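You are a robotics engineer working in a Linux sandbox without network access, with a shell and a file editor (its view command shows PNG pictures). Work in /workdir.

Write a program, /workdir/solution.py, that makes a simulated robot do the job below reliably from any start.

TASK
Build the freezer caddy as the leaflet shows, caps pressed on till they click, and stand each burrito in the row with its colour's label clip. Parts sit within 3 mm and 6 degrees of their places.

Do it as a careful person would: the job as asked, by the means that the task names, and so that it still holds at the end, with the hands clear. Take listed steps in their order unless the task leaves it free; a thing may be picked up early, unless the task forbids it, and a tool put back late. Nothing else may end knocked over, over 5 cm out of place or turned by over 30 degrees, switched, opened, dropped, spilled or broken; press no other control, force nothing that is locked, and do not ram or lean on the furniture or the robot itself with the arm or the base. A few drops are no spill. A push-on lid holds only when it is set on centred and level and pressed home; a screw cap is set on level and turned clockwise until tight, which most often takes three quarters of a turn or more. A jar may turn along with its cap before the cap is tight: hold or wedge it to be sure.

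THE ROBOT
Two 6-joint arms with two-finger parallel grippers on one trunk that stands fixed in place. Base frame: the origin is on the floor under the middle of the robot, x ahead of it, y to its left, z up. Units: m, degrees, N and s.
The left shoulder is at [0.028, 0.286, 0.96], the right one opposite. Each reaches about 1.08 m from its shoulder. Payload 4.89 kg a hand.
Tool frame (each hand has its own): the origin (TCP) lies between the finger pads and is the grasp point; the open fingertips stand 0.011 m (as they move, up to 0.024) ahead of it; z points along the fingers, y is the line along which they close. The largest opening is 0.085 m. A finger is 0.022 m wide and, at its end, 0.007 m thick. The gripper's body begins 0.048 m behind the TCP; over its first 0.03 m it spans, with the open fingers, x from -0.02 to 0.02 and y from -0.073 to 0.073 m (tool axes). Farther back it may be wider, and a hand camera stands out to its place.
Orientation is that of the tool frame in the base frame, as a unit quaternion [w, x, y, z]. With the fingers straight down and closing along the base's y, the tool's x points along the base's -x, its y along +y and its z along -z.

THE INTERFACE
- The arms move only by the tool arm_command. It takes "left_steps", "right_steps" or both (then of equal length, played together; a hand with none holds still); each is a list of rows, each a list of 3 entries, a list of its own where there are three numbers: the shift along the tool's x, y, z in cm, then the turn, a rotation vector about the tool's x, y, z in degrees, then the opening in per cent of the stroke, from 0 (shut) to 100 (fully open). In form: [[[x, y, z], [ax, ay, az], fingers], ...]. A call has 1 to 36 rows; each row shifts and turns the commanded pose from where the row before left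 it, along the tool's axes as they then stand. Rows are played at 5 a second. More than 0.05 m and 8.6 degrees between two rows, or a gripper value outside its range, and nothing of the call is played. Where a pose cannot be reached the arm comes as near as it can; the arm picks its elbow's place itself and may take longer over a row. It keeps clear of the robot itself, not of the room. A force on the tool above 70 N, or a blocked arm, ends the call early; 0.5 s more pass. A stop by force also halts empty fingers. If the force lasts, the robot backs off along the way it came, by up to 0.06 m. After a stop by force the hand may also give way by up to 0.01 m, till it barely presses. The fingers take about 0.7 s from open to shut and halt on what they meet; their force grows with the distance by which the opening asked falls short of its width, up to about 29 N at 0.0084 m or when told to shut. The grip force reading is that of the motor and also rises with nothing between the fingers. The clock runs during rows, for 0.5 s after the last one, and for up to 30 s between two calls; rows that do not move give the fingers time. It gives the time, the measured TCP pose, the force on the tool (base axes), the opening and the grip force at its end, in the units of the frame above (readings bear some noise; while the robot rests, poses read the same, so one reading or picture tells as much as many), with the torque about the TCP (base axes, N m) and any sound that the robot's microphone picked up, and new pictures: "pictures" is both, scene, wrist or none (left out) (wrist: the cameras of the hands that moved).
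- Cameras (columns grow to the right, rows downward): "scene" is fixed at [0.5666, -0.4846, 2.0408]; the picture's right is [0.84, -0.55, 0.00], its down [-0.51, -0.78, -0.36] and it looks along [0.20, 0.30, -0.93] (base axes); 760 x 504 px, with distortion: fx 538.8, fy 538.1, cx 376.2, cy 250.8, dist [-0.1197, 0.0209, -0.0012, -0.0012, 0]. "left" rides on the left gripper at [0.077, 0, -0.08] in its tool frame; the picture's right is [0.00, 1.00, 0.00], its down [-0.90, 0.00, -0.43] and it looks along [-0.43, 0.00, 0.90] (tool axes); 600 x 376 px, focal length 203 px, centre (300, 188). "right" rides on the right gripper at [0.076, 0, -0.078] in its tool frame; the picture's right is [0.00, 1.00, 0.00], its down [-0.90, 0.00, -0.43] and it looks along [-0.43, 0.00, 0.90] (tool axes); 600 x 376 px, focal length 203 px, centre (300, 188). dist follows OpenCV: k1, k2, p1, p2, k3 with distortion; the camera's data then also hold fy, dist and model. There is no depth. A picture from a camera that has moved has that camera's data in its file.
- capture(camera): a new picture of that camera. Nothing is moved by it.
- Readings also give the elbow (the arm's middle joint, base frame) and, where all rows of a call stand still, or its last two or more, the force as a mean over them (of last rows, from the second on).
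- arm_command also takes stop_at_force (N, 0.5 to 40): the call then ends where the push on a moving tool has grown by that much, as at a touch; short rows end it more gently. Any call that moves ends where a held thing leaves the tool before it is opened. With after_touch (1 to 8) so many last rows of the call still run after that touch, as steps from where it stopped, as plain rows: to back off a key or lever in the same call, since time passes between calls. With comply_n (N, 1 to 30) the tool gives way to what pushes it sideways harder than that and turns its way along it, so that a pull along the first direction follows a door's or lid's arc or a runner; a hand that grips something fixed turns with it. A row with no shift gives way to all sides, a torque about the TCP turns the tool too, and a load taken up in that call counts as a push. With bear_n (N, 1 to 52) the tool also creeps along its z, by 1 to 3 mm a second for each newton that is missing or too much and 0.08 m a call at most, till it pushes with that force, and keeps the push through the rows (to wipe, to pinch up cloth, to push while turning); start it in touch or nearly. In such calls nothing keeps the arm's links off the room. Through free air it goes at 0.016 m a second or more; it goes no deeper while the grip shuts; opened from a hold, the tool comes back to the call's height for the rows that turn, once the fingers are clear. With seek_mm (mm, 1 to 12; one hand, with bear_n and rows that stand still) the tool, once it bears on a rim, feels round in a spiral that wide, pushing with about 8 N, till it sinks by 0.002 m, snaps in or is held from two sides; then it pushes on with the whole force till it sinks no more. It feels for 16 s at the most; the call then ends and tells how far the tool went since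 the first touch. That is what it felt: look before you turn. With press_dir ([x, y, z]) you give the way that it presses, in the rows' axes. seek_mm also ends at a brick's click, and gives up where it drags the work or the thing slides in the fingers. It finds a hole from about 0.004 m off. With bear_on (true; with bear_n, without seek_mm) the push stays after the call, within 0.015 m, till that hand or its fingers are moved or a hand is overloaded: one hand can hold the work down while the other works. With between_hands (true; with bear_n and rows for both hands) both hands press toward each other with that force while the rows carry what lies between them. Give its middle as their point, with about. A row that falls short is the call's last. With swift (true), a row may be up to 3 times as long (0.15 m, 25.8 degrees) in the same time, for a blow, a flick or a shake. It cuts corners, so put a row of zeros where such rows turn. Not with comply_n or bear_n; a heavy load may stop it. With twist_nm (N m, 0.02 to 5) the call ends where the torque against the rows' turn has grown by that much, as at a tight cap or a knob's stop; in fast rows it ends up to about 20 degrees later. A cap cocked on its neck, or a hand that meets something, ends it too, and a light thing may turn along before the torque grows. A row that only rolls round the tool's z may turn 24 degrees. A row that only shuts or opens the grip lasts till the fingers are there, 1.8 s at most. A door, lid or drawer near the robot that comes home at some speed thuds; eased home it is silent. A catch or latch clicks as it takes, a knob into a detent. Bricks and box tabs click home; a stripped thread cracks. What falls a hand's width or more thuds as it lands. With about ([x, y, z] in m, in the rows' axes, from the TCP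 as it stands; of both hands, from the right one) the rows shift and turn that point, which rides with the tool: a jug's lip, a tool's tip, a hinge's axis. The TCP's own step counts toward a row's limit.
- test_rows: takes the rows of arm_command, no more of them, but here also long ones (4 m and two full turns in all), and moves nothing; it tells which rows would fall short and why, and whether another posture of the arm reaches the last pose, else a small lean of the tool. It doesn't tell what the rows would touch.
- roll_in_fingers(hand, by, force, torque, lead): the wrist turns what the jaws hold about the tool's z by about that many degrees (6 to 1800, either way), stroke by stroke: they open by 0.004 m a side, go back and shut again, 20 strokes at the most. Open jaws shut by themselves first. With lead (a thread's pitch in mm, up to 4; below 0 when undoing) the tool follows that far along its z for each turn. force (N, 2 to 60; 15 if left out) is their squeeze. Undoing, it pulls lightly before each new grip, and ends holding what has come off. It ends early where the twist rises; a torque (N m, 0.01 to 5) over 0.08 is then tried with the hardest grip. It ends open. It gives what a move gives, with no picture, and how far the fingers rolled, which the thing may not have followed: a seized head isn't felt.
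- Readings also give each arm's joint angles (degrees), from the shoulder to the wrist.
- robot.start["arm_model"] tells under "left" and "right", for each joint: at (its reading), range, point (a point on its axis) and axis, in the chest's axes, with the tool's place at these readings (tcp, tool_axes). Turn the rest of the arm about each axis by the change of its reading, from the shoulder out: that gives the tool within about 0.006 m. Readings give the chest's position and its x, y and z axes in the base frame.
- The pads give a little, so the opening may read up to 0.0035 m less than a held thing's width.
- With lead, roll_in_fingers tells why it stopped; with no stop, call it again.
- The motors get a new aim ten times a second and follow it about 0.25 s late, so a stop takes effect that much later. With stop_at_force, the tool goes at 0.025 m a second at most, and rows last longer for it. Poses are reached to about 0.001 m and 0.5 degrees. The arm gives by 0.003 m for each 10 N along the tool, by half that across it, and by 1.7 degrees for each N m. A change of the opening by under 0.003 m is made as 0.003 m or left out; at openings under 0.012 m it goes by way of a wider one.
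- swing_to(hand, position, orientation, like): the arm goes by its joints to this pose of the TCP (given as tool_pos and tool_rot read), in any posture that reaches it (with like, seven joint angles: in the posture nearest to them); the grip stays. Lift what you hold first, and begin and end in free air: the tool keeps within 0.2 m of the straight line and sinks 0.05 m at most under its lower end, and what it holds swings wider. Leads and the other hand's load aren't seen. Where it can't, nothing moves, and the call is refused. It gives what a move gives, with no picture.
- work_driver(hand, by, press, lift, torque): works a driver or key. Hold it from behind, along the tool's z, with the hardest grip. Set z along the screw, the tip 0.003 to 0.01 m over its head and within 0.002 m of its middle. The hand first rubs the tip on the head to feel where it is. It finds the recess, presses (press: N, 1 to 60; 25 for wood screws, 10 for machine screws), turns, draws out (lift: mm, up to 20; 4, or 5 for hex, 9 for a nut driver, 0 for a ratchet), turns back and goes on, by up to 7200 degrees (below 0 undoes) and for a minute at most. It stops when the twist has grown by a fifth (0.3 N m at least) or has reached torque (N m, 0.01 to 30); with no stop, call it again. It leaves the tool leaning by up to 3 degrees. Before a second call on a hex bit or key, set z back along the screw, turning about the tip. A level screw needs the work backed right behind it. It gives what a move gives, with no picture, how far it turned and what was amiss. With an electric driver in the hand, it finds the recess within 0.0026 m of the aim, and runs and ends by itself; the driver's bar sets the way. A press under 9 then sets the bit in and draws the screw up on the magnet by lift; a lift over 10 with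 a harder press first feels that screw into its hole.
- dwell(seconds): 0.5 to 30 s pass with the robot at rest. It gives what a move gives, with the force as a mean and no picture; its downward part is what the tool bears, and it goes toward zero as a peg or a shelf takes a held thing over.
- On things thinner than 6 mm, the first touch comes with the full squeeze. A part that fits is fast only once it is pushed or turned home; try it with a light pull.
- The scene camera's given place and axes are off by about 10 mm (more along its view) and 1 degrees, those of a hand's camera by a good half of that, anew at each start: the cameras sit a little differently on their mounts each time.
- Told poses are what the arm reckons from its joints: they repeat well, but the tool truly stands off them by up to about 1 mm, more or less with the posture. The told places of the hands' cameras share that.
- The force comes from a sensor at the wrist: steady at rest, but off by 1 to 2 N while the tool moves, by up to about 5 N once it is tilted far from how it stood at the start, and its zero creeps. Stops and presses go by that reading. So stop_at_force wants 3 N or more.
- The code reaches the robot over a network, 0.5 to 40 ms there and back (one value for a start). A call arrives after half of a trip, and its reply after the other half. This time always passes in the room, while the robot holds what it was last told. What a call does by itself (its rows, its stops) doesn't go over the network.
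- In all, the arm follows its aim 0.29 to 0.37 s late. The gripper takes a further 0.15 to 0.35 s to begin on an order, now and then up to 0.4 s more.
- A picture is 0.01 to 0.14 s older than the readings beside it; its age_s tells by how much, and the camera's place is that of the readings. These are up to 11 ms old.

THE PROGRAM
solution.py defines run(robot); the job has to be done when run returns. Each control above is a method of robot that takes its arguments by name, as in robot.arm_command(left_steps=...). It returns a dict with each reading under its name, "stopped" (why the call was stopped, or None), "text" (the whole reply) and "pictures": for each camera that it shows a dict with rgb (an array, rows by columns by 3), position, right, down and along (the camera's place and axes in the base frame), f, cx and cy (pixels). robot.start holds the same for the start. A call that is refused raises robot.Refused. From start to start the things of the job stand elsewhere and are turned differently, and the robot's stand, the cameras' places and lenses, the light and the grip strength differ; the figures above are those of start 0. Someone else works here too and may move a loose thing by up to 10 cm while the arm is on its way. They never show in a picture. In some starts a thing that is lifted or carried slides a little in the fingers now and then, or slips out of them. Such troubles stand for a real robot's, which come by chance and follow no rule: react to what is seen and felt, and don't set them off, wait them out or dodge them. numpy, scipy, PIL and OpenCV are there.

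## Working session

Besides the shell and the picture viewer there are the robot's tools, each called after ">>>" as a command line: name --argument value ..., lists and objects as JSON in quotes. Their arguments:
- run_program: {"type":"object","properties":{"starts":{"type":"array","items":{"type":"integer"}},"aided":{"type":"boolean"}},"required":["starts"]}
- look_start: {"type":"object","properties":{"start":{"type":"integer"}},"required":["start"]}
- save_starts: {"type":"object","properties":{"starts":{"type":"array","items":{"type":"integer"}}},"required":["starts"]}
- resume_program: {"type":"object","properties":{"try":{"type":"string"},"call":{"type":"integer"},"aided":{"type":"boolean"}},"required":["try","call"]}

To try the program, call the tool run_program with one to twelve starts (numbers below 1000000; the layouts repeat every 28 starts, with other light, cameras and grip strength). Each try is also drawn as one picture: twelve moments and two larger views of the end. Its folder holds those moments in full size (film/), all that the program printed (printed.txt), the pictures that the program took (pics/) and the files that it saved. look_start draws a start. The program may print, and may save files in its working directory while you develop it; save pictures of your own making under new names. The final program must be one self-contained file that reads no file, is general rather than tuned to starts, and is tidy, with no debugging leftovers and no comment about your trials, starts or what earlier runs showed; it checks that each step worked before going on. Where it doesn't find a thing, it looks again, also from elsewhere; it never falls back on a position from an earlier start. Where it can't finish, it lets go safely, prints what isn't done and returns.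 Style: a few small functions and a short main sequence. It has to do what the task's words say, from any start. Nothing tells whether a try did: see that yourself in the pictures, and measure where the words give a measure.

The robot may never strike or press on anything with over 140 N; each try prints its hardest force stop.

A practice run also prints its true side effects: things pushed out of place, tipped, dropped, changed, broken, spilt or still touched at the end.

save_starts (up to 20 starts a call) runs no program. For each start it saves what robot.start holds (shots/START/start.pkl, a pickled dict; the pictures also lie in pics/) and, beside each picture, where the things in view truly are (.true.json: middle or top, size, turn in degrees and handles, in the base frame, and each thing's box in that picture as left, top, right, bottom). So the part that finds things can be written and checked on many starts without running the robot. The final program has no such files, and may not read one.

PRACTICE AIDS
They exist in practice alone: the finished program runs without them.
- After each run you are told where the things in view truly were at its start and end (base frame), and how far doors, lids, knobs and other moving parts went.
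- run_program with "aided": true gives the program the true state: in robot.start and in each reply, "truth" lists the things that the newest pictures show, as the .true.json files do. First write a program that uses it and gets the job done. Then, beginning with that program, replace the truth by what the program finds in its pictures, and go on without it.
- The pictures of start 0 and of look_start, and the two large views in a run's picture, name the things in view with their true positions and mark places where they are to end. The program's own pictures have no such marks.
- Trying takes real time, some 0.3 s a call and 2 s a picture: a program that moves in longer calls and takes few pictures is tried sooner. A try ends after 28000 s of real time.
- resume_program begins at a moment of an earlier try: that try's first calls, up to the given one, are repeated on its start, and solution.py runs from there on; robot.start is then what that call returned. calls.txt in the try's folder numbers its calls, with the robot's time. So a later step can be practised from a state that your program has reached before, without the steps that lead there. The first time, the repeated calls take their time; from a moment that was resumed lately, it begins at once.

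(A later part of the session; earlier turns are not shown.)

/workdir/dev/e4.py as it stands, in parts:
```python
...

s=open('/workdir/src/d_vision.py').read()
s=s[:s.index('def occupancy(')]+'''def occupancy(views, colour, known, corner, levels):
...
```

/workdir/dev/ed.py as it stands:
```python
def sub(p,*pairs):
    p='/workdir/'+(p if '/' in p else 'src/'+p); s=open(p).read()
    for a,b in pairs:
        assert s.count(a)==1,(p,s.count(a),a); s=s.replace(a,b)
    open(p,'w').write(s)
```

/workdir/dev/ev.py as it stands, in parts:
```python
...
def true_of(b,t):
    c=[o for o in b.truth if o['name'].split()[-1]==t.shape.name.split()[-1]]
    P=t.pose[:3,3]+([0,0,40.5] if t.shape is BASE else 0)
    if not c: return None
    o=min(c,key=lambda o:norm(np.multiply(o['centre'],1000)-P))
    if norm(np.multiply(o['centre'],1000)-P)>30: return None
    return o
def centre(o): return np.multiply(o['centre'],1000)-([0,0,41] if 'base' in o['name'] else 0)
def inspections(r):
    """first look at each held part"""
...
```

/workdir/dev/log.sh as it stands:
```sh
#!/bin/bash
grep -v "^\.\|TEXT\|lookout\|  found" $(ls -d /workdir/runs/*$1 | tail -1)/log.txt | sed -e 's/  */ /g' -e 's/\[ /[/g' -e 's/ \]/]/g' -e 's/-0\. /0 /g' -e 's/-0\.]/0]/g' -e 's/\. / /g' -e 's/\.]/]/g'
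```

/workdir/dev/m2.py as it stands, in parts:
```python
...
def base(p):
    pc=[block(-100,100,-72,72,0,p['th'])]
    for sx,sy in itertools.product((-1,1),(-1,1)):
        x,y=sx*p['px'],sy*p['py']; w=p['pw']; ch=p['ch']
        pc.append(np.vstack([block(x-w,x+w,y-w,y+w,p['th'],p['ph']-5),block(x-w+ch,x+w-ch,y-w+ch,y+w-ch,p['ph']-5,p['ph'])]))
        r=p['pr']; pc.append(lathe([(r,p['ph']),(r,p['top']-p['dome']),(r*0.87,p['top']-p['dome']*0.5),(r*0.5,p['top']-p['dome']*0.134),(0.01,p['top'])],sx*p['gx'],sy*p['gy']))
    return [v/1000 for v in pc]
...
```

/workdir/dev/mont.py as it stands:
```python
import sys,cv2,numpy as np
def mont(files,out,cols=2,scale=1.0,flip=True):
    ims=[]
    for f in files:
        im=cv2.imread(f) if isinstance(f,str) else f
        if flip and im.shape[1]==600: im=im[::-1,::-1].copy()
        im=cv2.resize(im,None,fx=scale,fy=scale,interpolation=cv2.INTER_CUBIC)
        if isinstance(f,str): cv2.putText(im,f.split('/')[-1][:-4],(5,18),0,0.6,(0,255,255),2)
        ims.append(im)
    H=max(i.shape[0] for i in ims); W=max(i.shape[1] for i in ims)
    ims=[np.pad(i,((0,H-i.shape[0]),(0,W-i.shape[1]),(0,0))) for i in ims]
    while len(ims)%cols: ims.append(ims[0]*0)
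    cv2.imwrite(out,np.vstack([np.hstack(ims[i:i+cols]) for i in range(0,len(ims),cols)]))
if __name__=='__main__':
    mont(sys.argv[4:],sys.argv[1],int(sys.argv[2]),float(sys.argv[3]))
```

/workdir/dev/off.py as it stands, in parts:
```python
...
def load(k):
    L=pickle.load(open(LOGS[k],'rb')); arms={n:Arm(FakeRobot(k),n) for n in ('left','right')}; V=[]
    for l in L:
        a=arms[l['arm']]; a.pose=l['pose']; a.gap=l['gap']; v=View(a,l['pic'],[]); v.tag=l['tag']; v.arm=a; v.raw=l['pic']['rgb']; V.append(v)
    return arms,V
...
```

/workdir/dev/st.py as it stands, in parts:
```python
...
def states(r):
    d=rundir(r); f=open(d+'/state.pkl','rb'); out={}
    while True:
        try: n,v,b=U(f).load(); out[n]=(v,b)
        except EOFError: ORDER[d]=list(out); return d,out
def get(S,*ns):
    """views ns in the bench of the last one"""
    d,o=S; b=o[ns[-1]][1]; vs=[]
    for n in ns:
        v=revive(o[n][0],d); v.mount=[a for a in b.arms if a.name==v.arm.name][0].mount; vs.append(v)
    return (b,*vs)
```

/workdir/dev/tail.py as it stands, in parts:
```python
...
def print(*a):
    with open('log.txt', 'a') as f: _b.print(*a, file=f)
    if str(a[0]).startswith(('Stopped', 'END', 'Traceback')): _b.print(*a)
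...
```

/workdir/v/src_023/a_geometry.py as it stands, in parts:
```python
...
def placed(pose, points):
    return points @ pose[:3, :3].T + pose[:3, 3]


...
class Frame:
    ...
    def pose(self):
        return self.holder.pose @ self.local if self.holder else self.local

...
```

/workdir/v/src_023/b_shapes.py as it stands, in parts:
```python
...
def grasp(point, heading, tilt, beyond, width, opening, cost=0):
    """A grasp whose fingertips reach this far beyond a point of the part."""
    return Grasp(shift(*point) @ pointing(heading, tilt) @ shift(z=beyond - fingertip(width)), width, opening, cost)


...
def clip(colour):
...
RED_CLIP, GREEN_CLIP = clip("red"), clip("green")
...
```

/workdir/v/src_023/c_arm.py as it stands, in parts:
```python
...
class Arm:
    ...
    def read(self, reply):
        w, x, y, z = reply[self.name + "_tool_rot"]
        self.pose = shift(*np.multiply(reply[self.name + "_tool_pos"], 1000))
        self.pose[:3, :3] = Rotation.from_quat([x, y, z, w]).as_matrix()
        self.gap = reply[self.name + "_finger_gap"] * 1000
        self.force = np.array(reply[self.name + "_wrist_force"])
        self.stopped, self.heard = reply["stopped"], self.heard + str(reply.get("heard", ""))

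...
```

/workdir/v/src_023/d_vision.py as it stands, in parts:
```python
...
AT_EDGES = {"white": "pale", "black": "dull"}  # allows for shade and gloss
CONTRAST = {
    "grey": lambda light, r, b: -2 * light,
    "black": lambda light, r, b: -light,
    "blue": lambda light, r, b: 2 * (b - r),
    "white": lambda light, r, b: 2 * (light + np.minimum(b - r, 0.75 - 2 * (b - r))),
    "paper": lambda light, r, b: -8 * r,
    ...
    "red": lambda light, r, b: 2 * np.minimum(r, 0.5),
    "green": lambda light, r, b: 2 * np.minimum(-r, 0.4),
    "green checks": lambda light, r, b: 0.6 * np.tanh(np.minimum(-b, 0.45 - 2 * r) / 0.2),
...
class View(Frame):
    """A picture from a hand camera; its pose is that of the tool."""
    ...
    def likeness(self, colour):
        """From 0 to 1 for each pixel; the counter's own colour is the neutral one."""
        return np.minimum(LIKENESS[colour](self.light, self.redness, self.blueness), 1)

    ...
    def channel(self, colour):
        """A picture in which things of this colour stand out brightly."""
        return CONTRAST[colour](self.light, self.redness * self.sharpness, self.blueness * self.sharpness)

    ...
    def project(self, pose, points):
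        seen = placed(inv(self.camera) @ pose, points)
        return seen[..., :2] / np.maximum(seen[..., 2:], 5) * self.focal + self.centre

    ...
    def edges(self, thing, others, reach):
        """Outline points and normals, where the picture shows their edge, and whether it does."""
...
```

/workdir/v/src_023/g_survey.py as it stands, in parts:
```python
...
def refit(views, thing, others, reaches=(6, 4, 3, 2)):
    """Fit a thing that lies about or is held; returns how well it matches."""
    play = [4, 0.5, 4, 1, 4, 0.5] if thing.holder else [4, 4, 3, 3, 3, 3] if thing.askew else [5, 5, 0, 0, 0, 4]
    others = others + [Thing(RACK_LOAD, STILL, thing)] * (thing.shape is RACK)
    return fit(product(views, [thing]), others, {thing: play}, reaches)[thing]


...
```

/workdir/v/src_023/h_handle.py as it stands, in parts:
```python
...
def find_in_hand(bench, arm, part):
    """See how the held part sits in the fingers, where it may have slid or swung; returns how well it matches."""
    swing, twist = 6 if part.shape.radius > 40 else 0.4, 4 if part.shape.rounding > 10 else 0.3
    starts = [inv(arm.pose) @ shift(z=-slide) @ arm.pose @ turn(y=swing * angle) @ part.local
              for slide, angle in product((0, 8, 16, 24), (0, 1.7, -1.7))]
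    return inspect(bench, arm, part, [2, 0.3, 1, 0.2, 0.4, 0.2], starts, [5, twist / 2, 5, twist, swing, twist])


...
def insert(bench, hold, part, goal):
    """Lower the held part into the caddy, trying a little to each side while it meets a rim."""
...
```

```bash
cd /workdir && cat dev/t62.py; cat dev/st.py; dev/log.sh 024_start71 | cut -c1-200 | grep -n "clip" | head; export OMP_NUM_THREADS=1; python dev/t62.py 024_start71:407,410,447,450
```

```text
from st import *
ims=[]
for arg in sys.argv[1:]:
    r,ns=arg.split(':'); S=states(r); ns=eval(ns); ns=ns if isinstance(ns,tuple) else (ns,)
    for n in ns:
        n=min(k for k in S[1] if k>=n); b,v=get(S,n); p=(b.loads() or [min(b.held_by(None),key=lambda t:norm((t.pose-v.pose)[:3,3]))])[0]; K=int(os.environ.get('K',4))
        im=around(wire(v,[p],K=K),v,p.pose,K,500,400); cv2.putText(im,'%s %d'%(r,n),(5,20),0,.6,(0,255,255)); ims.append(im)
ims+=[ims[0]*0]*(-len(ims)%3); cv2.imwrite("/workdir/v/a.png",np.vstack([np.hstack(ims[i:i+3]) for i in range(0,len(ims),3)]))
from off import *
ORDER={}
class U(pickle.Unpickler):
    def persistent_load(s,p): return None if p[0]=='none' else fingers(p[1]) if p[0]=='fingers' else globals()[p[1]]
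def rundir(r): return sorted(glob.glob('/workdir/runs/*%s'%r))[-1]
def revive(v,d):
    if v.light is not None: return v
    f=[f for f in sorted(glob.glob(d+'/pics/*.png'),key=lambda f:int(f.split('/')[-1].split('_')[0])) if '/000_' not in f][ORDER[d].index(v.n)]; assert v.arm.name in f; v.raw=cv2.imread(f)[...,::-1].copy()
    keep=dict(local=v.local,robot_parts=v.robot_parts)
    View.__init__(v,v.arm,dict(rgb=v.raw,f=v.focal,cx=v.centre[0]+.5,cy=v.centre[1]+.5),[]); v.__dict__.update(keep); return v
def states(r):
    d=rundir(r); f=open(d+'/state.pkl','rb'); out={}
    while True:
        try: n,v,b=U(f).load(); out[n]=(v,b)
        except EOFError: ORDER[d]=list(out); return d,out
def get(S,*ns):
    """views ns in the bench of the last one"""
    d,o=S; b=o[ns[-1]][1]; vs=[]
    for n in ns:
        v=revive(o[n][0],d); v.mount=[a for a in b.arms if a.name==v.arm.name][0].mount; vs.append(v)
    return (b,*vs)
38: doubted green clip @177 t502 (298 -163 17 up+z yaw -3) TRUE[1.6 -1.8 0] tilt 0
40: doubted green clip @208 t641 (300 -164 17 up+z yaw -1) TRUE[0 -0.9 0] tilt 0
90:MOVE red clip @348 t990 (82 -112 5 up+y yaw 177) TRUE[0 0.2 0] tilt 90 to @348 t990 (80 -120 5 up-y yaw -150) TRUE[2.5 7.8 0] tilt 90 [L c82 t0 r-0 e30 s45 o54 g(-0 -0)] [L c85 t0 r-0 e33 s-102 o54 g(
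95:MOVE red clip @362 t1033 (80 -121 5 up-y yaw -151) TRUE[0.5 -1.3 0] tilt 90 to @362 t1033 (80 -120 17 up+z yaw 60) TRUE[0.4 -2.1 -12] tilt 90 [R c98 t35 r0 e106 s37 o54 g(0 14)] [R c109 t55 r0 e102 s-
100:red clip @380 t1082 (80 -119 17 up+z yaw 61) TRUE[-0.3 -0.5 0] tilt 0 [L c1 t0 r-0 e31 s19 o22 g(-0 25)] [L c6 t0 r0 e33 s-48 o22 g(-0 25)]
107:green clip @404 t1131 (300 -164 17 up+z yaw -1) TRUE[0 -0.9 0] tilt 0 [L c19 t45 r0 e30 s-30 o22 g(-12 21)] [L c25 t45 r0 e59 s-55 o22 g(-12 21)]
110:TROUBLE the green clip is not where it was @410
112:green clip @442 t1241 (298 -163 17 up+z yaw -3) TRUE[1.9 -2.2 0] tilt 0 [L c22 t45 r0 e30 s-32 o22 g(-12 21)] [L c25 t45 r0 e60 s-55 o22 g(-12 21)]
115:TROUBLE the green clip is not where it was @450
117:green clip @481 t1368 (299 -165 17 up+z yaw -5) TRUE[0.5 0.6 0] tilt 0 [L c24 t45 r0 e28 s-34 o22 g(-12 21)] [L c25 t45 r0 e60 s-55 o22 g(-12 21)]
```

View /workdir/v/a.png

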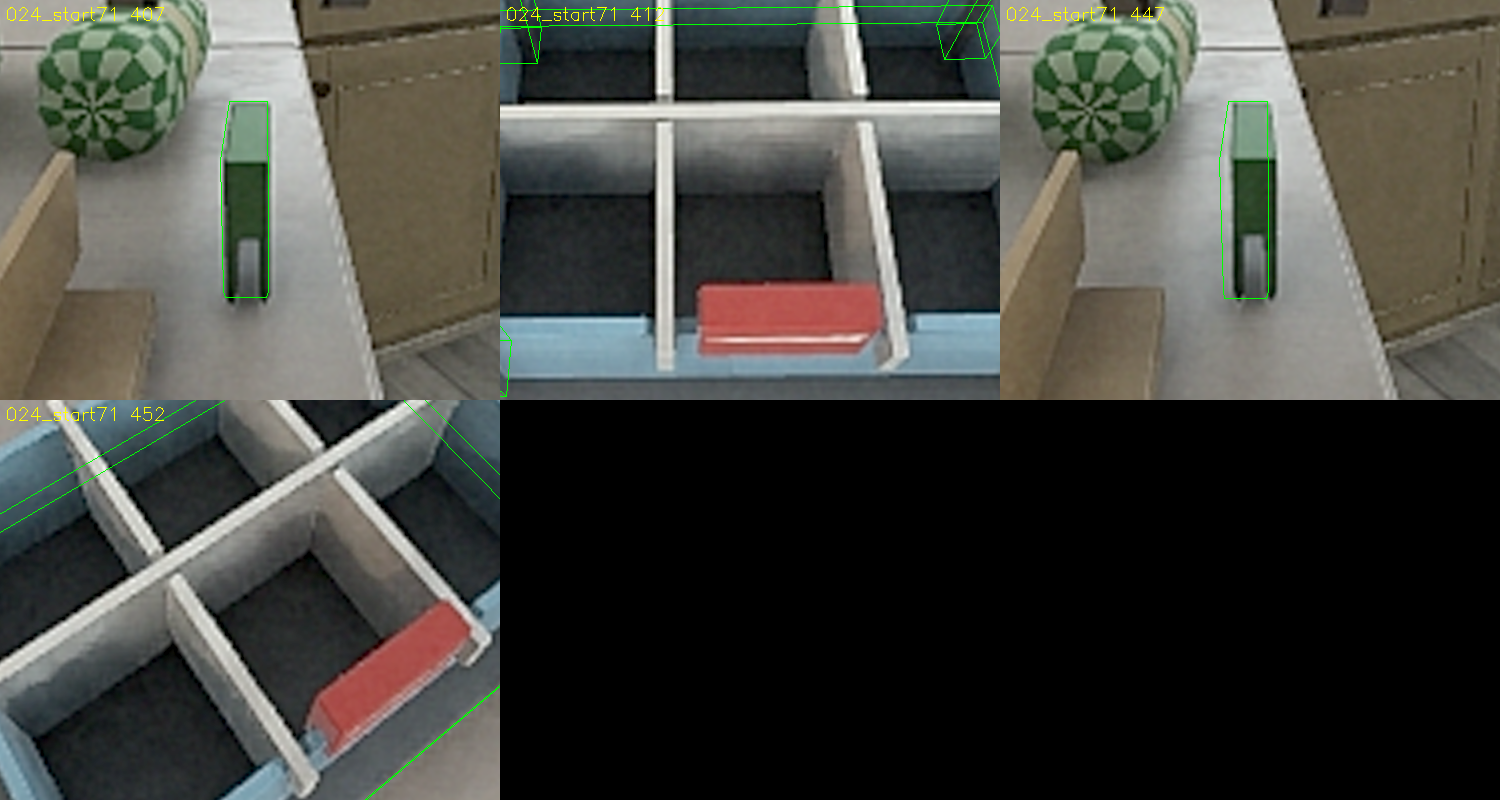

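```bash
cd /workdir && cat > dev/t70.py <<'E'
from st import *
ims=[]
for arg in sys.argv[1:]:
    r,ns,sh=arg.split(':'); S=states(r); ns=eval(ns); ns=ns if isinstance(ns,tuple) else (ns,); shape=globals()[sh]
    for n in ns:
        n=min(k for k in S[1] if k>=n); b,v=get(S,n); p=min([t for t in b.things if t.shape is shape],key=lambda t:norm((t.pose-v.pose)[:3,3])); K=3
        m=refit([v],p,b.things,(8,5,3,2))
        pts,nor,seen,ok=v.edges(p,b.things,2)
        c=v.project(p.pose,np.zeros((1,3)))[0]
        row=[]
        col=shape.colour
        for im in (v.raw[...,::-1],np.clip(v.channel(col)*255+60,0,255).astype('u1'),(v.likeness(AT_EDGES.get(col,col))*255).astype('u1')):
            if im.ndim==2: im=cv2.merge([im]*3)
            M=np.array([[K,0,200-K*c[0]],[0,K,175-K*c[1]]]); o=cv2.warpAffine(im,M,(400,350))
            if not row:
                for s,k in zip(seen,ok): cv2.circle(o,tuple((M@np.r_[s,1]).round().astype(int)),1,(0,255,255) if k else (0,0,255),-1)
                cv2.putText(o,'%s %d %.2f'%(r,n,m),(5,20),0,.6,(0,255,255))
            row.append(o)
        ims.append(np.hstack(row))
cv2.imwrite("/workdir/v/a.png",np.vstack(ims))
E
export OMP_NUM_THREADS=1; python dev/t70.py 024_start71:407,409,449:GREEN_CLIP
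```

```text
(no output)
```

View /workdir/v/a.png

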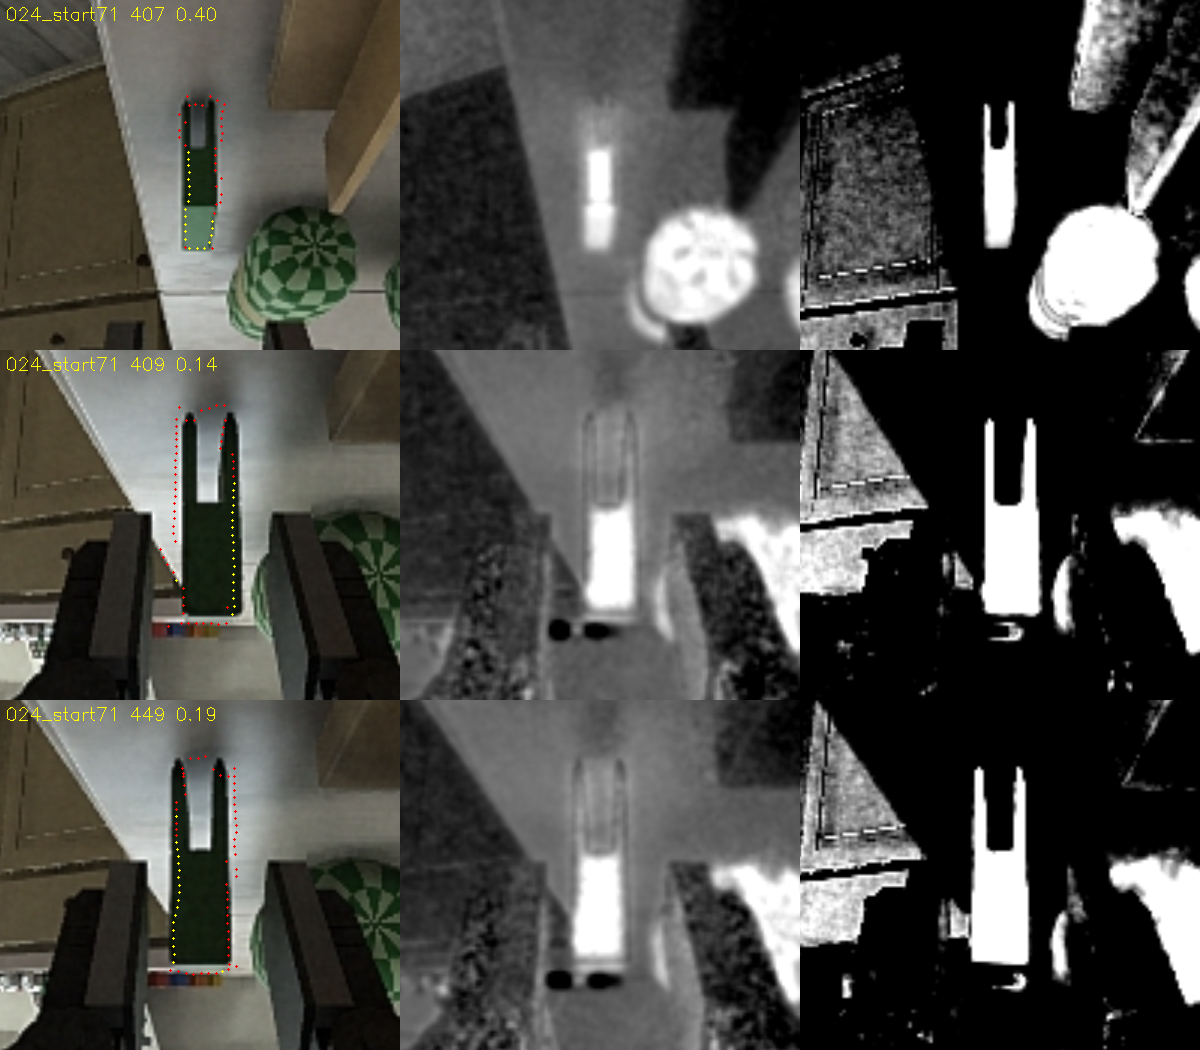

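```bash
cd /workdir && cat dev/off.py | head -30; ls runs | tail -40 | tr '\n' ' '; cat > dev/t71.py <<'E'
# collect close views of the clips
from st import *
import copy
out=[]
for d in sorted(glob.glob('/workdir/runs/02[1-4]_start*')):
    if not os.path.exists(d+'/state.pkl'): continue
    S=states(d.split('/')[-1])
    for n in S[1]:
        v,b=S[1][n]
        for p in b.things:
            if p.shape in (RED_CLIP,GREEN_CLIP) and p.holder is not b.base and n>60:
                c=placed(inv(v.camera)@p.pose,np.zeros((1,3)))[0]
                if 40<c[2]<330 and abs(c[0]/c[2])<.5 and abs(c[1]/c[2])<.6 and (p.holder or c[2]<230): out.append((d.split('/')[-1],n,p.shape.colour,bool(p.holder),round(c[2])))
pickle.dump(out,open('/workdir/v/clipviews.pkl','wb')); print(len(out),sum(o[3] for o in out))
E
export OMP_NUM_THREADS=1; time python dev/t71.py
```

```text
import glob,pickle,sys,os,time
for f in sorted(glob.glob('/workdir/src/*.py')): exec(compile(open(f).read(),f,'exec'))
sys.path.insert(0,'/workdir/dev'); sys.path.insert(0,'/workdir')
from mont import mont
np.set_printoptions(suppress=True,linewidth=200,precision=2)
def truth(s):
    import json
    out={}
    for c in ('scene','left','right'):
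        for t in json.load(open(f'/workdir/shots/{s}/pics/000_{c}.true.json'))['things']: out[(t['name'],tuple(t['centre']))]=t
    return list(out.values())
class FakeRobot:
    def __init__(s,k): s.start=pickle.load(open(f'/workdir/shots/{k}/start.pkl','rb'))
LOGS={int(f.split('start')[1].split('/')[0]):f for f in sorted(glob.glob('/workdir/runs/01[01]*/log.pkl'))}
def load(k):
    L=pickle.load(open(LOGS[k],'rb')); arms={n:Arm(FakeRobot(k),n) for n in ('left','right')}; V=[]
    for l in L:
        a=arms[l['arm']]; a.pose=l['pose']; a.gap=l['gap']; v=View(a,l['pic'],[]); v.tag=l['tag']; v.arm=a; v.raw=l['pic']['rgb']; V.append(v)
    return arms,V
def true_things(k):
    out=[]; T=truth(k); b=[t for t in T if t['name']=='caddy base'][0]; nclip=0
    for t in T:
        P=shift(*np.array(t['centre'])*1000)@turn(z=t['yaw']); n=t['name']
        if n=='caddy base': out.append(Thing(BASE,P@shift(z=-41)))
        elif n=='frozen burrito': out.append(Thing(RED_BURRITO if t['centre'][1]>b['centre'][1] else GREEN_BURRITO,P@turn(x=90)))
        elif n=='label clip': out.append(Thing(RED_CLIP,P@turn(x=t['tilt'])))
        else: out.append(Thing({s.name:s for s in (SIDE_PANEL,END_PANEL,SHORT_DIVIDER,LONG_DIVIDER)}[n],P))
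    return out
def draw(v,things,others=None,K=2,reach=1.5,crop=None):
    im=cv2.resize(v.raw[...,::-1],None,fx=K,fy=K,interpolation=cv2.INTER_CUBIC)
018_start7 019_start0 019_start11 019_start18 019_start19 019_start5 019_start7 020_start0 020_start18 020_start19 020_start2 020_start22 020_start27 021_start38 021_start41 021_start44 021_start48 021_start49 021_start55 022_start29 022_start34 022_start36 022_start40 022_start52 022_start53 023_start31 023_start32 023_start33 023_start35 023_start37 023_start39 023_start42 023_start43 023_start45 023_start51 023_start54 024_start59 024_start60 024_start67 024_start71 475 163
real	0m2.140s
user	0m1.964s
sys	0m0.118s
```

```bash
cd /workdir && cat > dev/t72.py <<'E'
from st import *
L=pickle.load(open('/workdir/v/clipviews.pkl','rb'))
import itertools
VAR={
 'now':None,
 'clip.25':lambda v,c: 3*np.minimum(c*v.sharpness,0.25),
 'sqrt':lambda v,c: 0.7*np.tanh(c*np.sqrt(v.sharpness)/0.25),
 'nosharp':lambda v,c: 2*np.minimum(c,0.4),
 'dark':lambda v,c: 2*np.minimum(c*v.sharpness,0.4)+np.clip(c/0.15,0,1)*np.clip(1-v.light,0,1)*0.8,
 'dark2':lambda v,c: 1.0*np.minimum(c*v.sharpness,0.4)+np.clip(c/0.12,0,1)*np.clip(1.1-v.light,0,1),
}
res={k:[] for k in VAR}; _ch=View.channel
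for r,g in itertools.groupby(L,key=lambda o:o[0]):
    S=states(r)
    for _,n,col,held,dist in g:
        b,v=get(S,n); p=[t for t in b.things if t.shape.name==col+' clip'][0]; loc=p.local
        tr=[np.multiply(o['centre'],1000) for o in b.truth if o['name']=='label clip']
        for k,f in VAR.items():
            if f is None: v.__dict__.pop('channel',None)
            else:
                im=f(v,v.redness if col=='red' else -v.redness).astype('f4'); v.channel=lambda c,im=im: im
            p.local=loc; m=refit([v],p,b.things,(8,5,3,2))
            e=min([t-p.pose[:3,3] for t in tr],key=norm) if tr else np.full(3,np.nan)
            res[k].append((col=='red',held,m,*(e@p.pose[:3,:3]),n))
        p.local=loc; v.light=v.redness=v.blueness=v.sharpness=v.raw=None; v.__dict__.pop('channel',None)
for red,held in product((0,1),(0,1)):
    print('red' if red else 'green','held' if held else 'loose')
    for k in VAR:
        a=np.array(res[k]); a=a[(a[:,0]==red)&(a[:,1]==held)]; ok=norm(a[:,3:6],axis=1)<12
        print('  %-8s n%d match pct'%(k,len(a)),np.percentile(a[:,2],[2,5,10,25,50]).round(2),'err rms',np.sqrt((a[ok,3:6]**2).mean(0)).round(2))
E
export OMP_NUM_THREADS=1; time python dev/t72.py
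```

```text
green loose
  now      n179 match pct [0.   0.33 0.53 0.67 0.8 ] err rms [1.78 0.87 0.31]
  clip.25  n179 match pct [0.   0.42 0.66 0.81 0.91] err rms [1.22 0.7  0.36]
  sqrt     n179 match pct [0.   0.54 0.73 0.85 0.93] err rms [1.05 0.74 0.41]
  nosharp  n179 match pct [0.   0.52 0.63 0.75 0.87] err rms [1.35 0.72 0.37]
  dark     n179 match pct [0.   0.54 0.72 0.82 0.92] err rms [1.   0.77 0.43]
  dark2    n179 match pct [0.   0.53 0.66 0.79 0.91] err rms [1.06 0.83 0.47]
green held
  now      n101 match pct [0.22 0.4  0.51 0.82 0.92] err rms [1.14 1.48 1.96]
  clip.25  n101 match pct [0.33 0.38 0.53 0.78 0.88] err rms [1.56 1.9  1.5 ]
  sqrt     n101 match pct [0.35 0.54 0.62 0.75 0.87] err rms [1.44 1.39 1.69]
  nosharp  n101 match pct [0.52 0.68 0.75 0.86 0.92] err rms [1.21 1.25 2.33]
  dark     n101 match pct [0.48 0.63 0.69 0.81 0.9 ] err rms [1.34 1.19 2.08]
  dark2    n101 match pct [0.37 0.5  0.61 0.69 0.85] err rms [1.35 1.09 1.99]
red loose
  now      n133 match pct [0.   0.63 0.79 0.85 0.93] err rms [0.89 0.88 0.66]
  clip.25  n133 match pct [0.   0.43 0.62 0.7  0.81] err rms [0.86 1.4  1.08]
  sqrt     n133 match pct [0.   0.39 0.65 0.74 0.83] err rms [0.8  1.01 0.99]
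  nosharp  n133 match pct [0.   0.6  0.76 0.85 0.95] err rms [0.78 0.92 0.78]
  dark     n133 match pct [0.   0.49 0.7  0.83 0.93] err rms [0.82 0.96 0.8 ]
  dark2    n133 match pct [0.   0.42 0.57 0.76 0.86] err rms [0.94 0.93 1.34]
red held
  now      n62 match pct [0.77 0.79 0.81 0.83 0.9 ] err rms [1.42 0.67 1.86]
  clip.25  n62 match pct [0.59 0.63 0.68 0.72 0.8 ] err rms [1.95 1.01 2.4 ]
  sqrt     n62 match pct [0.62 0.67 0.69 0.75 0.82] err rms [1.92 0.85 2.23]
  nosharp  n62 match pct [0.65 0.69 0.74 0.76 0.83] err rms [1.73 1.12 2.15]
  dark     n62 match pct [0.59 0.66 0.68 0.76 0.83] err rms [1.81 1.15 2.54]
  dark2    n62 match pct [0.57 0.63 0.66 0.74 0.81] err rms [1.89 1.2  2.73]
real	1m12.186s
user	1m10.490s
sys	0m0.891s
```

```bash
cd /workdir && python - <<'E'
s=open('dev/t72.py').read()
a=s.index("VAR={"); b=s.index("res={k")
s=s[:a]+'''L=[o for o in L if o[2]=='green']
VAR={
 'now':None,
 'sq.4':lambda v,c: 2*np.minimum(c*np.sqrt(v.sharpness),0.4),
 'sq.3':lambda v,c: 2.5*np.minimum(c*np.sqrt(v.sharpness),0.3),
 'no.3':lambda v,c: 2.5*np.minimum(c,0.3),
 'sqt.35':lambda v,c: 0.8*np.tanh(c*np.sqrt(v.sharpness)/0.35),
 'not.35':lambda v,c: 0.8*np.tanh(c/0.35),
 'not.25':lambda v,c: 0.8*np.tanh(c/0.25),
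 'st.25':lambda v,c: 0.8*np.tanh(c*v.sharpness/0.25),
 'st/l':lambda v,c: 0.8*np.tanh(c*v.sharpness/(0.15+0.2*np.clip(v.light,0,1))),
 's/l':lambda v,c: 2*np.minimum(c*v.sharpness/(0.4+0.6*np.clip(v.light,0,1)),0.4),
 's/l2':lambda v,c: 2*np.minimum(c*v.sharpness/(0.25+np.clip(v.light,0,2)),0.4),
}
'''+s[b:].replace("product((0,1),(0,1))","product((0,),(0,1))")
open('dev/t73.py','w').write(s)
E
export OMP_NUM_THREADS=1; time python dev/t73.py
```

```text
green loose
  now      n179 match pct [0.   0.33 0.53 0.67 0.8 ] err rms [1.78 0.87 0.31]
  sq.4     n179 match pct [0.   0.48 0.59 0.69 0.83] err rms [1.75 0.7  0.34]
  sq.3     n179 match pct [0.   0.5  0.7  0.81 0.91] err rms [1.19 0.71 0.35]
  no.3     n179 match pct [0.   0.58 0.7  0.84 0.92] err rms [1.05 0.72 0.36]
  sqt.35   n179 match pct [0.   0.51 0.67 0.81 0.9 ] err rms [1.18 0.68 0.4 ]
  not.35   n179 match pct [0.   0.56 0.7  0.83 0.92] err rms [0.98 0.71 0.42]
  not.25   n179 match pct [0.   0.56 0.74 0.87 0.93] err rms [0.92 0.74 0.42]
  st.25    n179 match pct [0.   0.37 0.68 0.83 0.92] err rms [1.02 0.7  0.4 ]
  st/l     n179 match pct [0.   0.51 0.7  0.84 0.92] err rms [1.11 0.76 0.41]
  s/l      n179 match pct [0.   0.55 0.68 0.78 0.89] err rms [1.27 0.76 0.37]
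  s/l2     n179 match pct [0.   0.59 0.62 0.74 0.86] err rms [1.23 0.84 0.41]
green held
  now      n101 match pct [0.22 0.4  0.51 0.82 0.92] err rms [1.14 1.48 1.96]
  sq.4     n101 match pct [0.19 0.61 0.72 0.85 0.93] err rms [1.15 1.44 2.22]
  sq.3     n101 match pct [0.34 0.41 0.7  0.83 0.91] err rms [1.44 1.41 1.81]
  no.3     n101 match pct [0.35 0.65 0.75 0.81 0.89] err rms [1.49 1.23 2.01]
  sqt.35   n101 match pct [0.32 0.46 0.68 0.83 0.92] err rms [1.29 1.56 1.9 ]
  not.35   n101 match pct [0.38 0.56 0.72 0.81 0.91] err rms [1.33 1.23 2.09]
  not.25   n101 match pct [0.39 0.63 0.74 0.81 0.89] err rms [1.46 1.35 1.79]
  st.25    n101 match pct [0.26 0.36 0.56 0.79 0.89] err rms [1.45 1.9  1.29]
  st/l     n101 match pct [0.4  0.56 0.69 0.82 0.9 ] err rms [1.46 1.13 1.96]
  s/l      n101 match pct [0.39 0.65 0.73 0.82 0.91] err rms [1.49 1.13 2.14]
  s/l2     n101 match pct [0.46 0.62 0.7  0.78 0.89] err rms [1.42 1.19 2.37]
real	1m14.349s
user	1m12.577s
sys	0m0.355s
```

```bash
cd /workdir && cat dev/t65.py dev/t67.py dev/ed.py; cat dev/t13.py
```

```text
import glob,re,numpy as np
def vec(s): return np.array([float(x) for x in s.split()])
rows=[];rec=[]
for d in sorted(glob.glob('/workdir/runs/0[12]*_start*')):
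    if int(d.split('/')[-1][:3])<16: continue
    part=None;last=None;re_=None
    for l in open(d+'/log.txt'):
        m=re.match(r'((?:red |green |side |end |short |long )?\w+) @',l)
        if m: part=m.group(1); hold=re.findall(r'\[([LR]) c\S+ t(\S+) .*? o(\d+)',l)[-1]; seq=[]; rows.append((d[-11:],part,hold,seq))
        if '(reconsidered)' in l: re_=l.split()[1:]
        if 'inspect' in l:
            last=l
            if re_ and re_[0]=='False': rec.append((part,d[-11:],re_[2],re.sub(r'\s+',' ',l)))
            re_=None
        m=re.match(r'\s+(JAMMED|lowered) \((.*?),(.*?)\).*?\[(.*?)\]',l)
        if m and part:
            t=re.search(r'TRUE\[(.*?)\]',last); o=vec(m.group(4))
            seq.append('%s%s:%.0f(%s)'%(m.group(1)[0],m.group(3).strip(),np.linalg.norm(o[:3]),'%.1f'%vec(t.group(1))[1] if t else ''))
n=0
for r in rows:
    if 'clip' in r[1] and r[3]:
        n+=1
        if len(r[3])>1: print(r[0],r[1],r[2],*r[3])
print(n,'clips', sum(1 for r in rows if 'clip' in r[1] and r[3] and r[2][2]=='54'),'by ends')
for r in sorted(rec):
    if 'burr' in r[0]: print(r[0][:1],r[1],r[2],re.sub(r'\[.*?\]','',r[3],1)[9:])
from ev import *
import off,io,contextlib
off.truth_error=lambda *a:''
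# collect cases once
def cases(runs):
    for r in runs:
        for a,b,v0,v1,p in inspections(r):
            if p.shape.rounding>10 and p.holder.name==v0.arm.name:
                o=true_of(b,p)
                if o: yield r,a,b,v0,v1,p,o
MODES={'old':None,
 'cap':{'green':lambda l,r,b:2*np.minimum(np.minimum(-b,.45-2*r),.17),'red':lambda l,r,b:2*np.minimum(np.maximum(r,np.minimum(-b,.15)*(r>0)),.17)},
 'soft':{'green':lambda l,r,b:.6*np.tanh(np.minimum(-b,.45-2*r)/.2),'red':lambda l,r,b:.6*np.tanh(r/.2)},
}
old=dict(off.CONTRAST); res={m:[] for m in MODES}
for r,a,b,v0,v1,p,o in cases(sys.argv[1:]):
    keep=[(f,f.local) for f in (p,b.base,v1)]; line=''
    for m,C in MODES.items():
        off.CONTRAST.update(C or old); off.View.channel.cache_clear()
        for f,l in keep: f.local=l
        p.local=inv(p.holder.grasp.pose)
        vs=iter((v0,v1)); b.look=lambda arm: next(vs)
        with contextlib.redirect_stdout(io.StringIO()):
            try: q=off.find_in_hand(b,p.holder,p)
            except Trouble: q=0
        e=norm((centre(o)-p.pose[:3,3])[:2]); tt=min(o['tilt'],180-o['tilt']); te=np.degrees(np.arccos(abs(p.pose[2,2])))-tt
        res[m].append((p.shape.colour=='green',q,e,abs(te),abs(centre(o)-p.pose[:3,3])[2])); line+=' | %.2f e%.1f t%+.0f'%(q,e,te)
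    if max(x[-1][2] for x in res.values())>2.5 or max(x[-1][3] for x in res.values())>4: print(r,a,p.shape.colour,'tilt',tt,line,flush=True)
for m,x in res.items():
    x=np.array(x)
    for g in (0,1): y=x[x[:,0]==g]; print(m,'rg'[g],len(y),'mean',y[:,1:].mean(0),'min q',y[:,1].min().round(2),'max',y[:,2:].max(0))
def sub(p,*pairs):
    p='/workdir/'+(p if '/' in p else 'src/'+p); s=open(p).read()
    for a,b in pairs:
        assert s.count(a)==1,(p,s.count(a),a); s=s.replace(a,b)
    open(p,'w').write(s)
from off import *
def describe(b,t): return ''
def err(t,TT):
    c=[o for o in TT if o.shape.name.split()[-1]==t.shape.name.split()[-1] and (o.shape is t.shape or 'clip' in o.shape.name)]
    if t.shape is RACK: c=[Thing(RACK,o.pose@shift(0,-75*np.sign(o.pose[0,1]),-38)) for o in (max([t for t in TT if t.shape is SIDE_PANEL],key=lambda t:t.pose[0,3]),[t for t in TT if t.shape is LONG_DIVIDER][0])]
    if not c: return ''
    o=min(c,key=lambda o:norm(o.pose[:3,3]-t.pose[:3,3])); d=o.pose[:3,:3].T@(t.pose[:3,3]-o.pose[:3,3]); y=(np.degrees(np.arctan2(t.pose[1,0],t.pose[0,0])-np.arctan2(o.pose[1,0],o.pose[0,0]))+90)%180-90
    lie=' top%+.0f'%np.degrees(np.arctan2(t.pose[1,2],t.pose[0,2])) if 'clip' in t.shape.name and t.pose[2,2]<.5 else ''
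    return ('(%.0f %.0f %.0f|%.0f)'%(*d,y) if norm(d)>2.5 or abs(y)>2.5 else '')+lie
def world(k):
    arms,V=load(k); b=Bench(FakeRobot(k)); b.arms=list(arms.values())
    base=Thing(BASE,next(guesses([V[0],V[8]],BASE,[],b.site))); q=refit([V[0],V[8]],base,[],(12,8,5)); b.base,b.site=base,base.pose
    leaflet=Thing(LEAFLET,b.site@shift(0,171)@turn(x=-30)); b.things+=[base,leaflet,Thing(LEAFLET_FOOT,turn(x=30),leaflet)]
    qs=[calibrate(base,a,[v for v in V if v.arm is a][:5]) for a in b.arms[::-1]]
    vs=[v for i,v in enumerate(V) if i%8!=4]; update(b,vs); return b,vs,[q]+qs
if __name__=='__main__':
  import off; off.describe=describe; off.print=lambda *a,**k:None
  for k in [int(a) for a in sys.argv[1:]] or LOGS:
    t0=time.time(); b,vs,qs=world(k); TT=true_things(k)
    print(k,round(time.time()-t0),np.round(qs,2),len(b.things),' '.join('%s%.0f%s'%(t.shape.name[0]+t.shape.name.split()[-1][0],100*refit(vs,t,b.things,(2,)),err(t,TT)) for t in b.things[4:]),flush=True)
    pickle.dump([(t.shape.name,t.pose) for t in b.things],open('world%d.pkl'%k,'wb'))
```

```bash
cd /workdir && cat dev/ev.py | head -30; python - <<'E'
import sys; sys.path.insert(0,'dev')
from ed import sub
sub('d_vision.py',
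('''    "green": lambda light, r, b: 2 * np.minimum(-r, 0.4),''','''    "green": lambda light, r, b: 2.5 * np.minimum(-r, 0.3),'''),
('''        return CONTRAST[colour](self.light, self.redness * self.sharpness, self.blueness * self.sharpness)''',
'''        gain = 1 if colour == "green" else self.sharpness  # which would eat into dark green
        return CONTRAST[colour](self.light, self.redness * gain, self.blueness * gain)'''))
E
cat > dev/t74.py <<'E'
from ev import *
import off,io,contextlib
off.truth_error=lambda *a:''
new=off.View.channel
def oldch(self,colour):
    return 2*np.minimum(-self.redness*self.sharpness,.4) if colour=='green' else new(self,colour)
res={'old':[],'new':[]}
for r in sys.argv[1:]:
    for a,b,v0,v1,p in inspections(r):
        if p.shape is GREEN_CLIP and p.holder in b.arms and p.holder.name==v0.arm.name:
            o=true_of(b,p); ob=true_of(b,b.base)
            if not o or not ob: continue
            keep=[(f,f.local) for f in (p,b.base,v1)]; line=''
            for m,ch in (('old',oldch),('new',new)):
                off.View.channel=ch
                for f,l in keep: f.local=l
                p.local=inv(p.holder.grasp.pose)
                vs=iter((v0,v1)); b.look=lambda arm: next(vs)
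                with contextlib.redirect_stdout(io.StringIO()): q=off.find_in_hand(b,p.holder,p)
                e=((centre(o)-p.pose[:3,3])-(centre(ob)-b.base.pose[:3,3]-[0,0,41]))@b.base.pose[:3,:3]
                res[m].append((q,*e)); line+=' | %.2f %s'%(q,e.round(1))
            print(r,a,line,flush=True)
for m,x in res.items(): x=np.array(x); print(m,x.mean(0),x.std(0))
E
export OMP_NUM_THREADS=1; time python dev/t74.py $(cd runs; for d in 02[1-4]_start*; do [ -f $d/state.pkl ] && echo $d; done) 2>&1 | tail -40
```

```text
from st import *
import copy
def true_of(b,t):
    c=[o for o in b.truth if o['name'].split()[-1]==t.shape.name.split()[-1]]
    P=t.pose[:3,3]+([0,0,40.5] if t.shape is BASE else 0)
    if not c: return None
    o=min(c,key=lambda o:norm(np.multiply(o['centre'],1000)-P))
    if norm(np.multiply(o['centre'],1000)-P)>30: return None
    return o
def centre(o): return np.multiply(o['centre'],1000)-([0,0,41] if 'base' in o['name'] else 0)
def inspections(r):
    """first look at each held part"""
    S=states(r); ns=list(S[1]); last=None
    for a,c in zip(ns,ns[1:]):
        v,b=S[1][c]
        held=[t for t in b.things if isinstance(t.holder,Arm)]
        if c==a+1 and held and S[1][a][0].arm.name==held[0].holder.name!=v.arm.name:
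            key=len(b.held_by(b.base))
            if key==last: continue
            last=key; b,v1,v2=get(S,a,c); b.truth=list(b.truth)+list(S[1][a][1].truth)
            yield a,b,v1,v2,held[0]
def befores(r):
    """looks before a grasp"""
    S=states(r); ns=list(S[1])
    for a in ns:
        v,b=S[1][a]
        if any(isinstance(t.holder,Arm) for t in b.things) or a<41: continue
        L=[t for t in b.held_by(None) if isinstance(t.shape,Part)]
        if not L: continue
        t=min(L,key=lambda t:norm((t.pose-v.pose@shift(z=40))[:3,3]))
021_start38 319  | 0.92 [ 0.2  0.8 40.5] | 0.77 [-0.1  0.8 40.5]
021_start41 321  | 0.89 [ 1.5  0.8 40.7] | 0.89 [ 1.2  0.7 41.2]
021_start44 375  | 1.00 [ 0.1  0.2 41.2] | 0.93 [ 0.1  0.3 41.6]
021_start48 397  | 0.64 [-0.3 -0.8 42.4] | 0.73 [ 1.3 -0.8 42.4]
021_start49 309  | 0.95 [-0.4  0.1 41.9] | 0.87 [-0.4  0.6 42.1]
021_start55 373  | 0.93 [-0.8  0.1 41.7] | 0.89 [-0.7  0.6 41.8]
022_start29 319  | 0.65 [-0.3  0.1 42.5] | 0.70 [-0.5  0.8 42. ]
022_start34 402  | 0.89 [ 1.6  0.7 40. ] | 0.85 [ 1.1  0.7 40.5]
022_start36 506  | 0.92 [-0.1  0.8 41.7] | 0.87 [-0.2  0.8 42. ]
022_start40 378  | 0.91 [ 0.1 -0.  41.8] | 0.82 [-0.  -0.1 42. ]
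022_start52 313  | 0.95 [ 1.8 -0.  41.2] | 0.75 [ 1.6 -0.  42. ]
022_start53 314  | 0.86 [-0.6  0.4 42.1] | 0.85 [-0.5  0.4 42.3]
023_start33 323  | 0.72 [-0.6  0.4 41. ] | 0.79 [-0.6  1.6 40.7]
023_start35 381  | 0.89 [ 1.  -0.1 40.7] | 0.85 [ 0.6  0.  40.9]
023_start37 307  | 0.93 [ 0.4  0.8 41.2] | 0.87 [ 0.   0.8 41.5]
023_start42 330  | 0.91 [ 2.3 -0.1 40.5] | 0.81 [ 1.7 -0.2 40.4]
023_start45 342  | 0.93 [ 0.7  0.2 40.6] | 0.75 [ 0.3  0.1 40.9]
023_start51 365  | 0.95 [ 0.3  0.  41.3] | 0.91 [-0.   0.  41.5]
023_start54 406  | 0.86 [-0.3  0.9 40.3] | 0.70 [-0.4  0.8 41.1]
024_start59 432  | 0.89 [ 0.6 -0.2 40.7] | 0.79 [ 0.6 -0.1 41. ]
024_start60 348  | 0.85 [ 0.8  0.5 40.5] | 0.72 [ 0.5  0.6 41.2]
024_start67 355  | 0.78 [-0.6  0.4 42. ] | 0.66 [-1.   0.3 42.2]
024_start71 493  | 0.68 [ 1.2 -0.5 41.3] | 0.86 [ 0.5 -0.7 41.4]
old [ 0.86  0.38  0.24 41.22] [0.1  0.84 0.43 0.69]
new [ 0.81  0.21  0.35 41.44] [0.07 0.74 0.53 0.61]
real	2m2.746s
user	1m56.916s
sys	0m2.097s
```

```bash
cd /workdir && cp v/src_023/d_vision.py src/d_vision.py && python - <<'E'
import sys; sys.path.insert(0,'dev')
from ed import sub
sub('d_vision.py',
('''    "green": lambda light, r, b: 2 * np.minimum(-r, 0.4),''','''    "green": lambda light, r, b: 2 * np.minimum(-r / np.minimum(0.3 + light, 1), 0.4),'''))
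E
export OMP_NUM_THREADS=1; (python dev/t74.py $(cd runs; for d in 02[1-4]_start*; do [ -f $d/state.pkl ] && echo $d; done) 2>&1 | tail -25 ) & 
sed -e "s/^VAR={/VAR={'now':None}; _={/" dev/t73.py > dev/t75.py; python dev/t75.py; python dev/t70.py 024_start71:407,409,449:GREEN_CLIP; wait
```

```text
green loose
  now      n179 match pct [0.   0.54 0.64 0.74 0.86] err rms [1.3  0.83 0.35]
green held
  now      n101 match pct [0.38 0.57 0.71 0.83 0.9 ] err rms [1.38 1.19 2.17]
021_start38 319  | 0.92 [ 0.2  0.8 40.5] | 0.79 [ 0.   0.7 40.6]
021_start41 321  | 0.89 [ 1.5  0.8 40.7] | 0.84 [ 2.1  0.6 40.6]
021_start44 375  | 1.00 [ 0.1  0.2 41.2] | 0.94 [ 0.1  0.2 41.5]
021_start48 397  | 0.64 [-0.3 -0.8 42.4] | 0.68 [ 1.  -0.8 42.2]
021_start49 309  | 0.95 [-0.4  0.1 41.9] | 0.88 [-0.4  0.3 42.1]
021_start55 373  | 0.93 [-0.8  0.1 41.7] | 0.89 [-0.8  0.4 41.7]
022_start29 319  | 0.65 [-0.3  0.1 42.5] | 0.67 [-0.3  0.8 42.5]
022_start34 402  | 0.89 [ 1.6  0.7 40. ] | 0.89 [ 1.4  0.7 40.3]
022_start36 506  | 0.92 [-0.1  0.8 41.7] | 0.85 [-0.1  0.8 41.9]
022_start40 378  | 0.91 [ 0.1 -0.  41.8] | 0.86 [ 0.2 -0.  41.9]
022_start52 313  | 0.95 [ 1.8 -0.  41.2] | 0.75 [ 1.8 -0.  41.8]
022_start53 314  | 0.86 [-0.6  0.4 42.1] | 0.79 [ 0.5  0.4 41.4]
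023_start33 323  | 0.72 [-0.6  0.4 41. ] | 0.72 [-0.6  1.2 40.8]
023_start35 381  | 0.89 [ 1.  -0.1 40.7] | 0.89 [ 0.9 -0.  40.8]
023_start37 307  | 0.93 [ 0.4  0.8 41.2] | 0.86 [ 0.3  0.9 41.3]
023_start42 330  | 0.91 [ 2.3 -0.1 40.5] | 0.88 [ 2.1 -0.2 40.4]
023_start45 342  | 0.93 [ 0.7  0.2 40.6] | 0.75 [ 0.7  0.1 40.7]
023_start51 365  | 0.95 [ 0.3  0.  41.3] | 0.91 [ 0.3  0.  41.6]
023_start54 406  | 0.86 [-0.3  0.9 40.3] | 0.70 [-0.3  0.8 40.7]
024_start59 432  | 0.89 [ 0.6 -0.2 40.7] | 0.78 [ 0.6 -0.1 40.7]
024_start60 348  | 0.85 [ 0.8  0.5 40.5] | 0.77 [ 0.7  0.5 40.6]
024_start67 355  | 0.78 [-0.6  0.4 42. ] | 0.65 [-0.7  0.4 42.2]
024_start71 493  | 0.68 [ 1.2 -0.5 41.3] | 0.80 [ 1.  -0.6 41.2]
old [ 0.86  0.38  0.24 41.22] [0.1  0.84 0.43 0.69]
new [ 0.81  0.46  0.31 41.28] [0.08 0.82 0.48 0.66]
```

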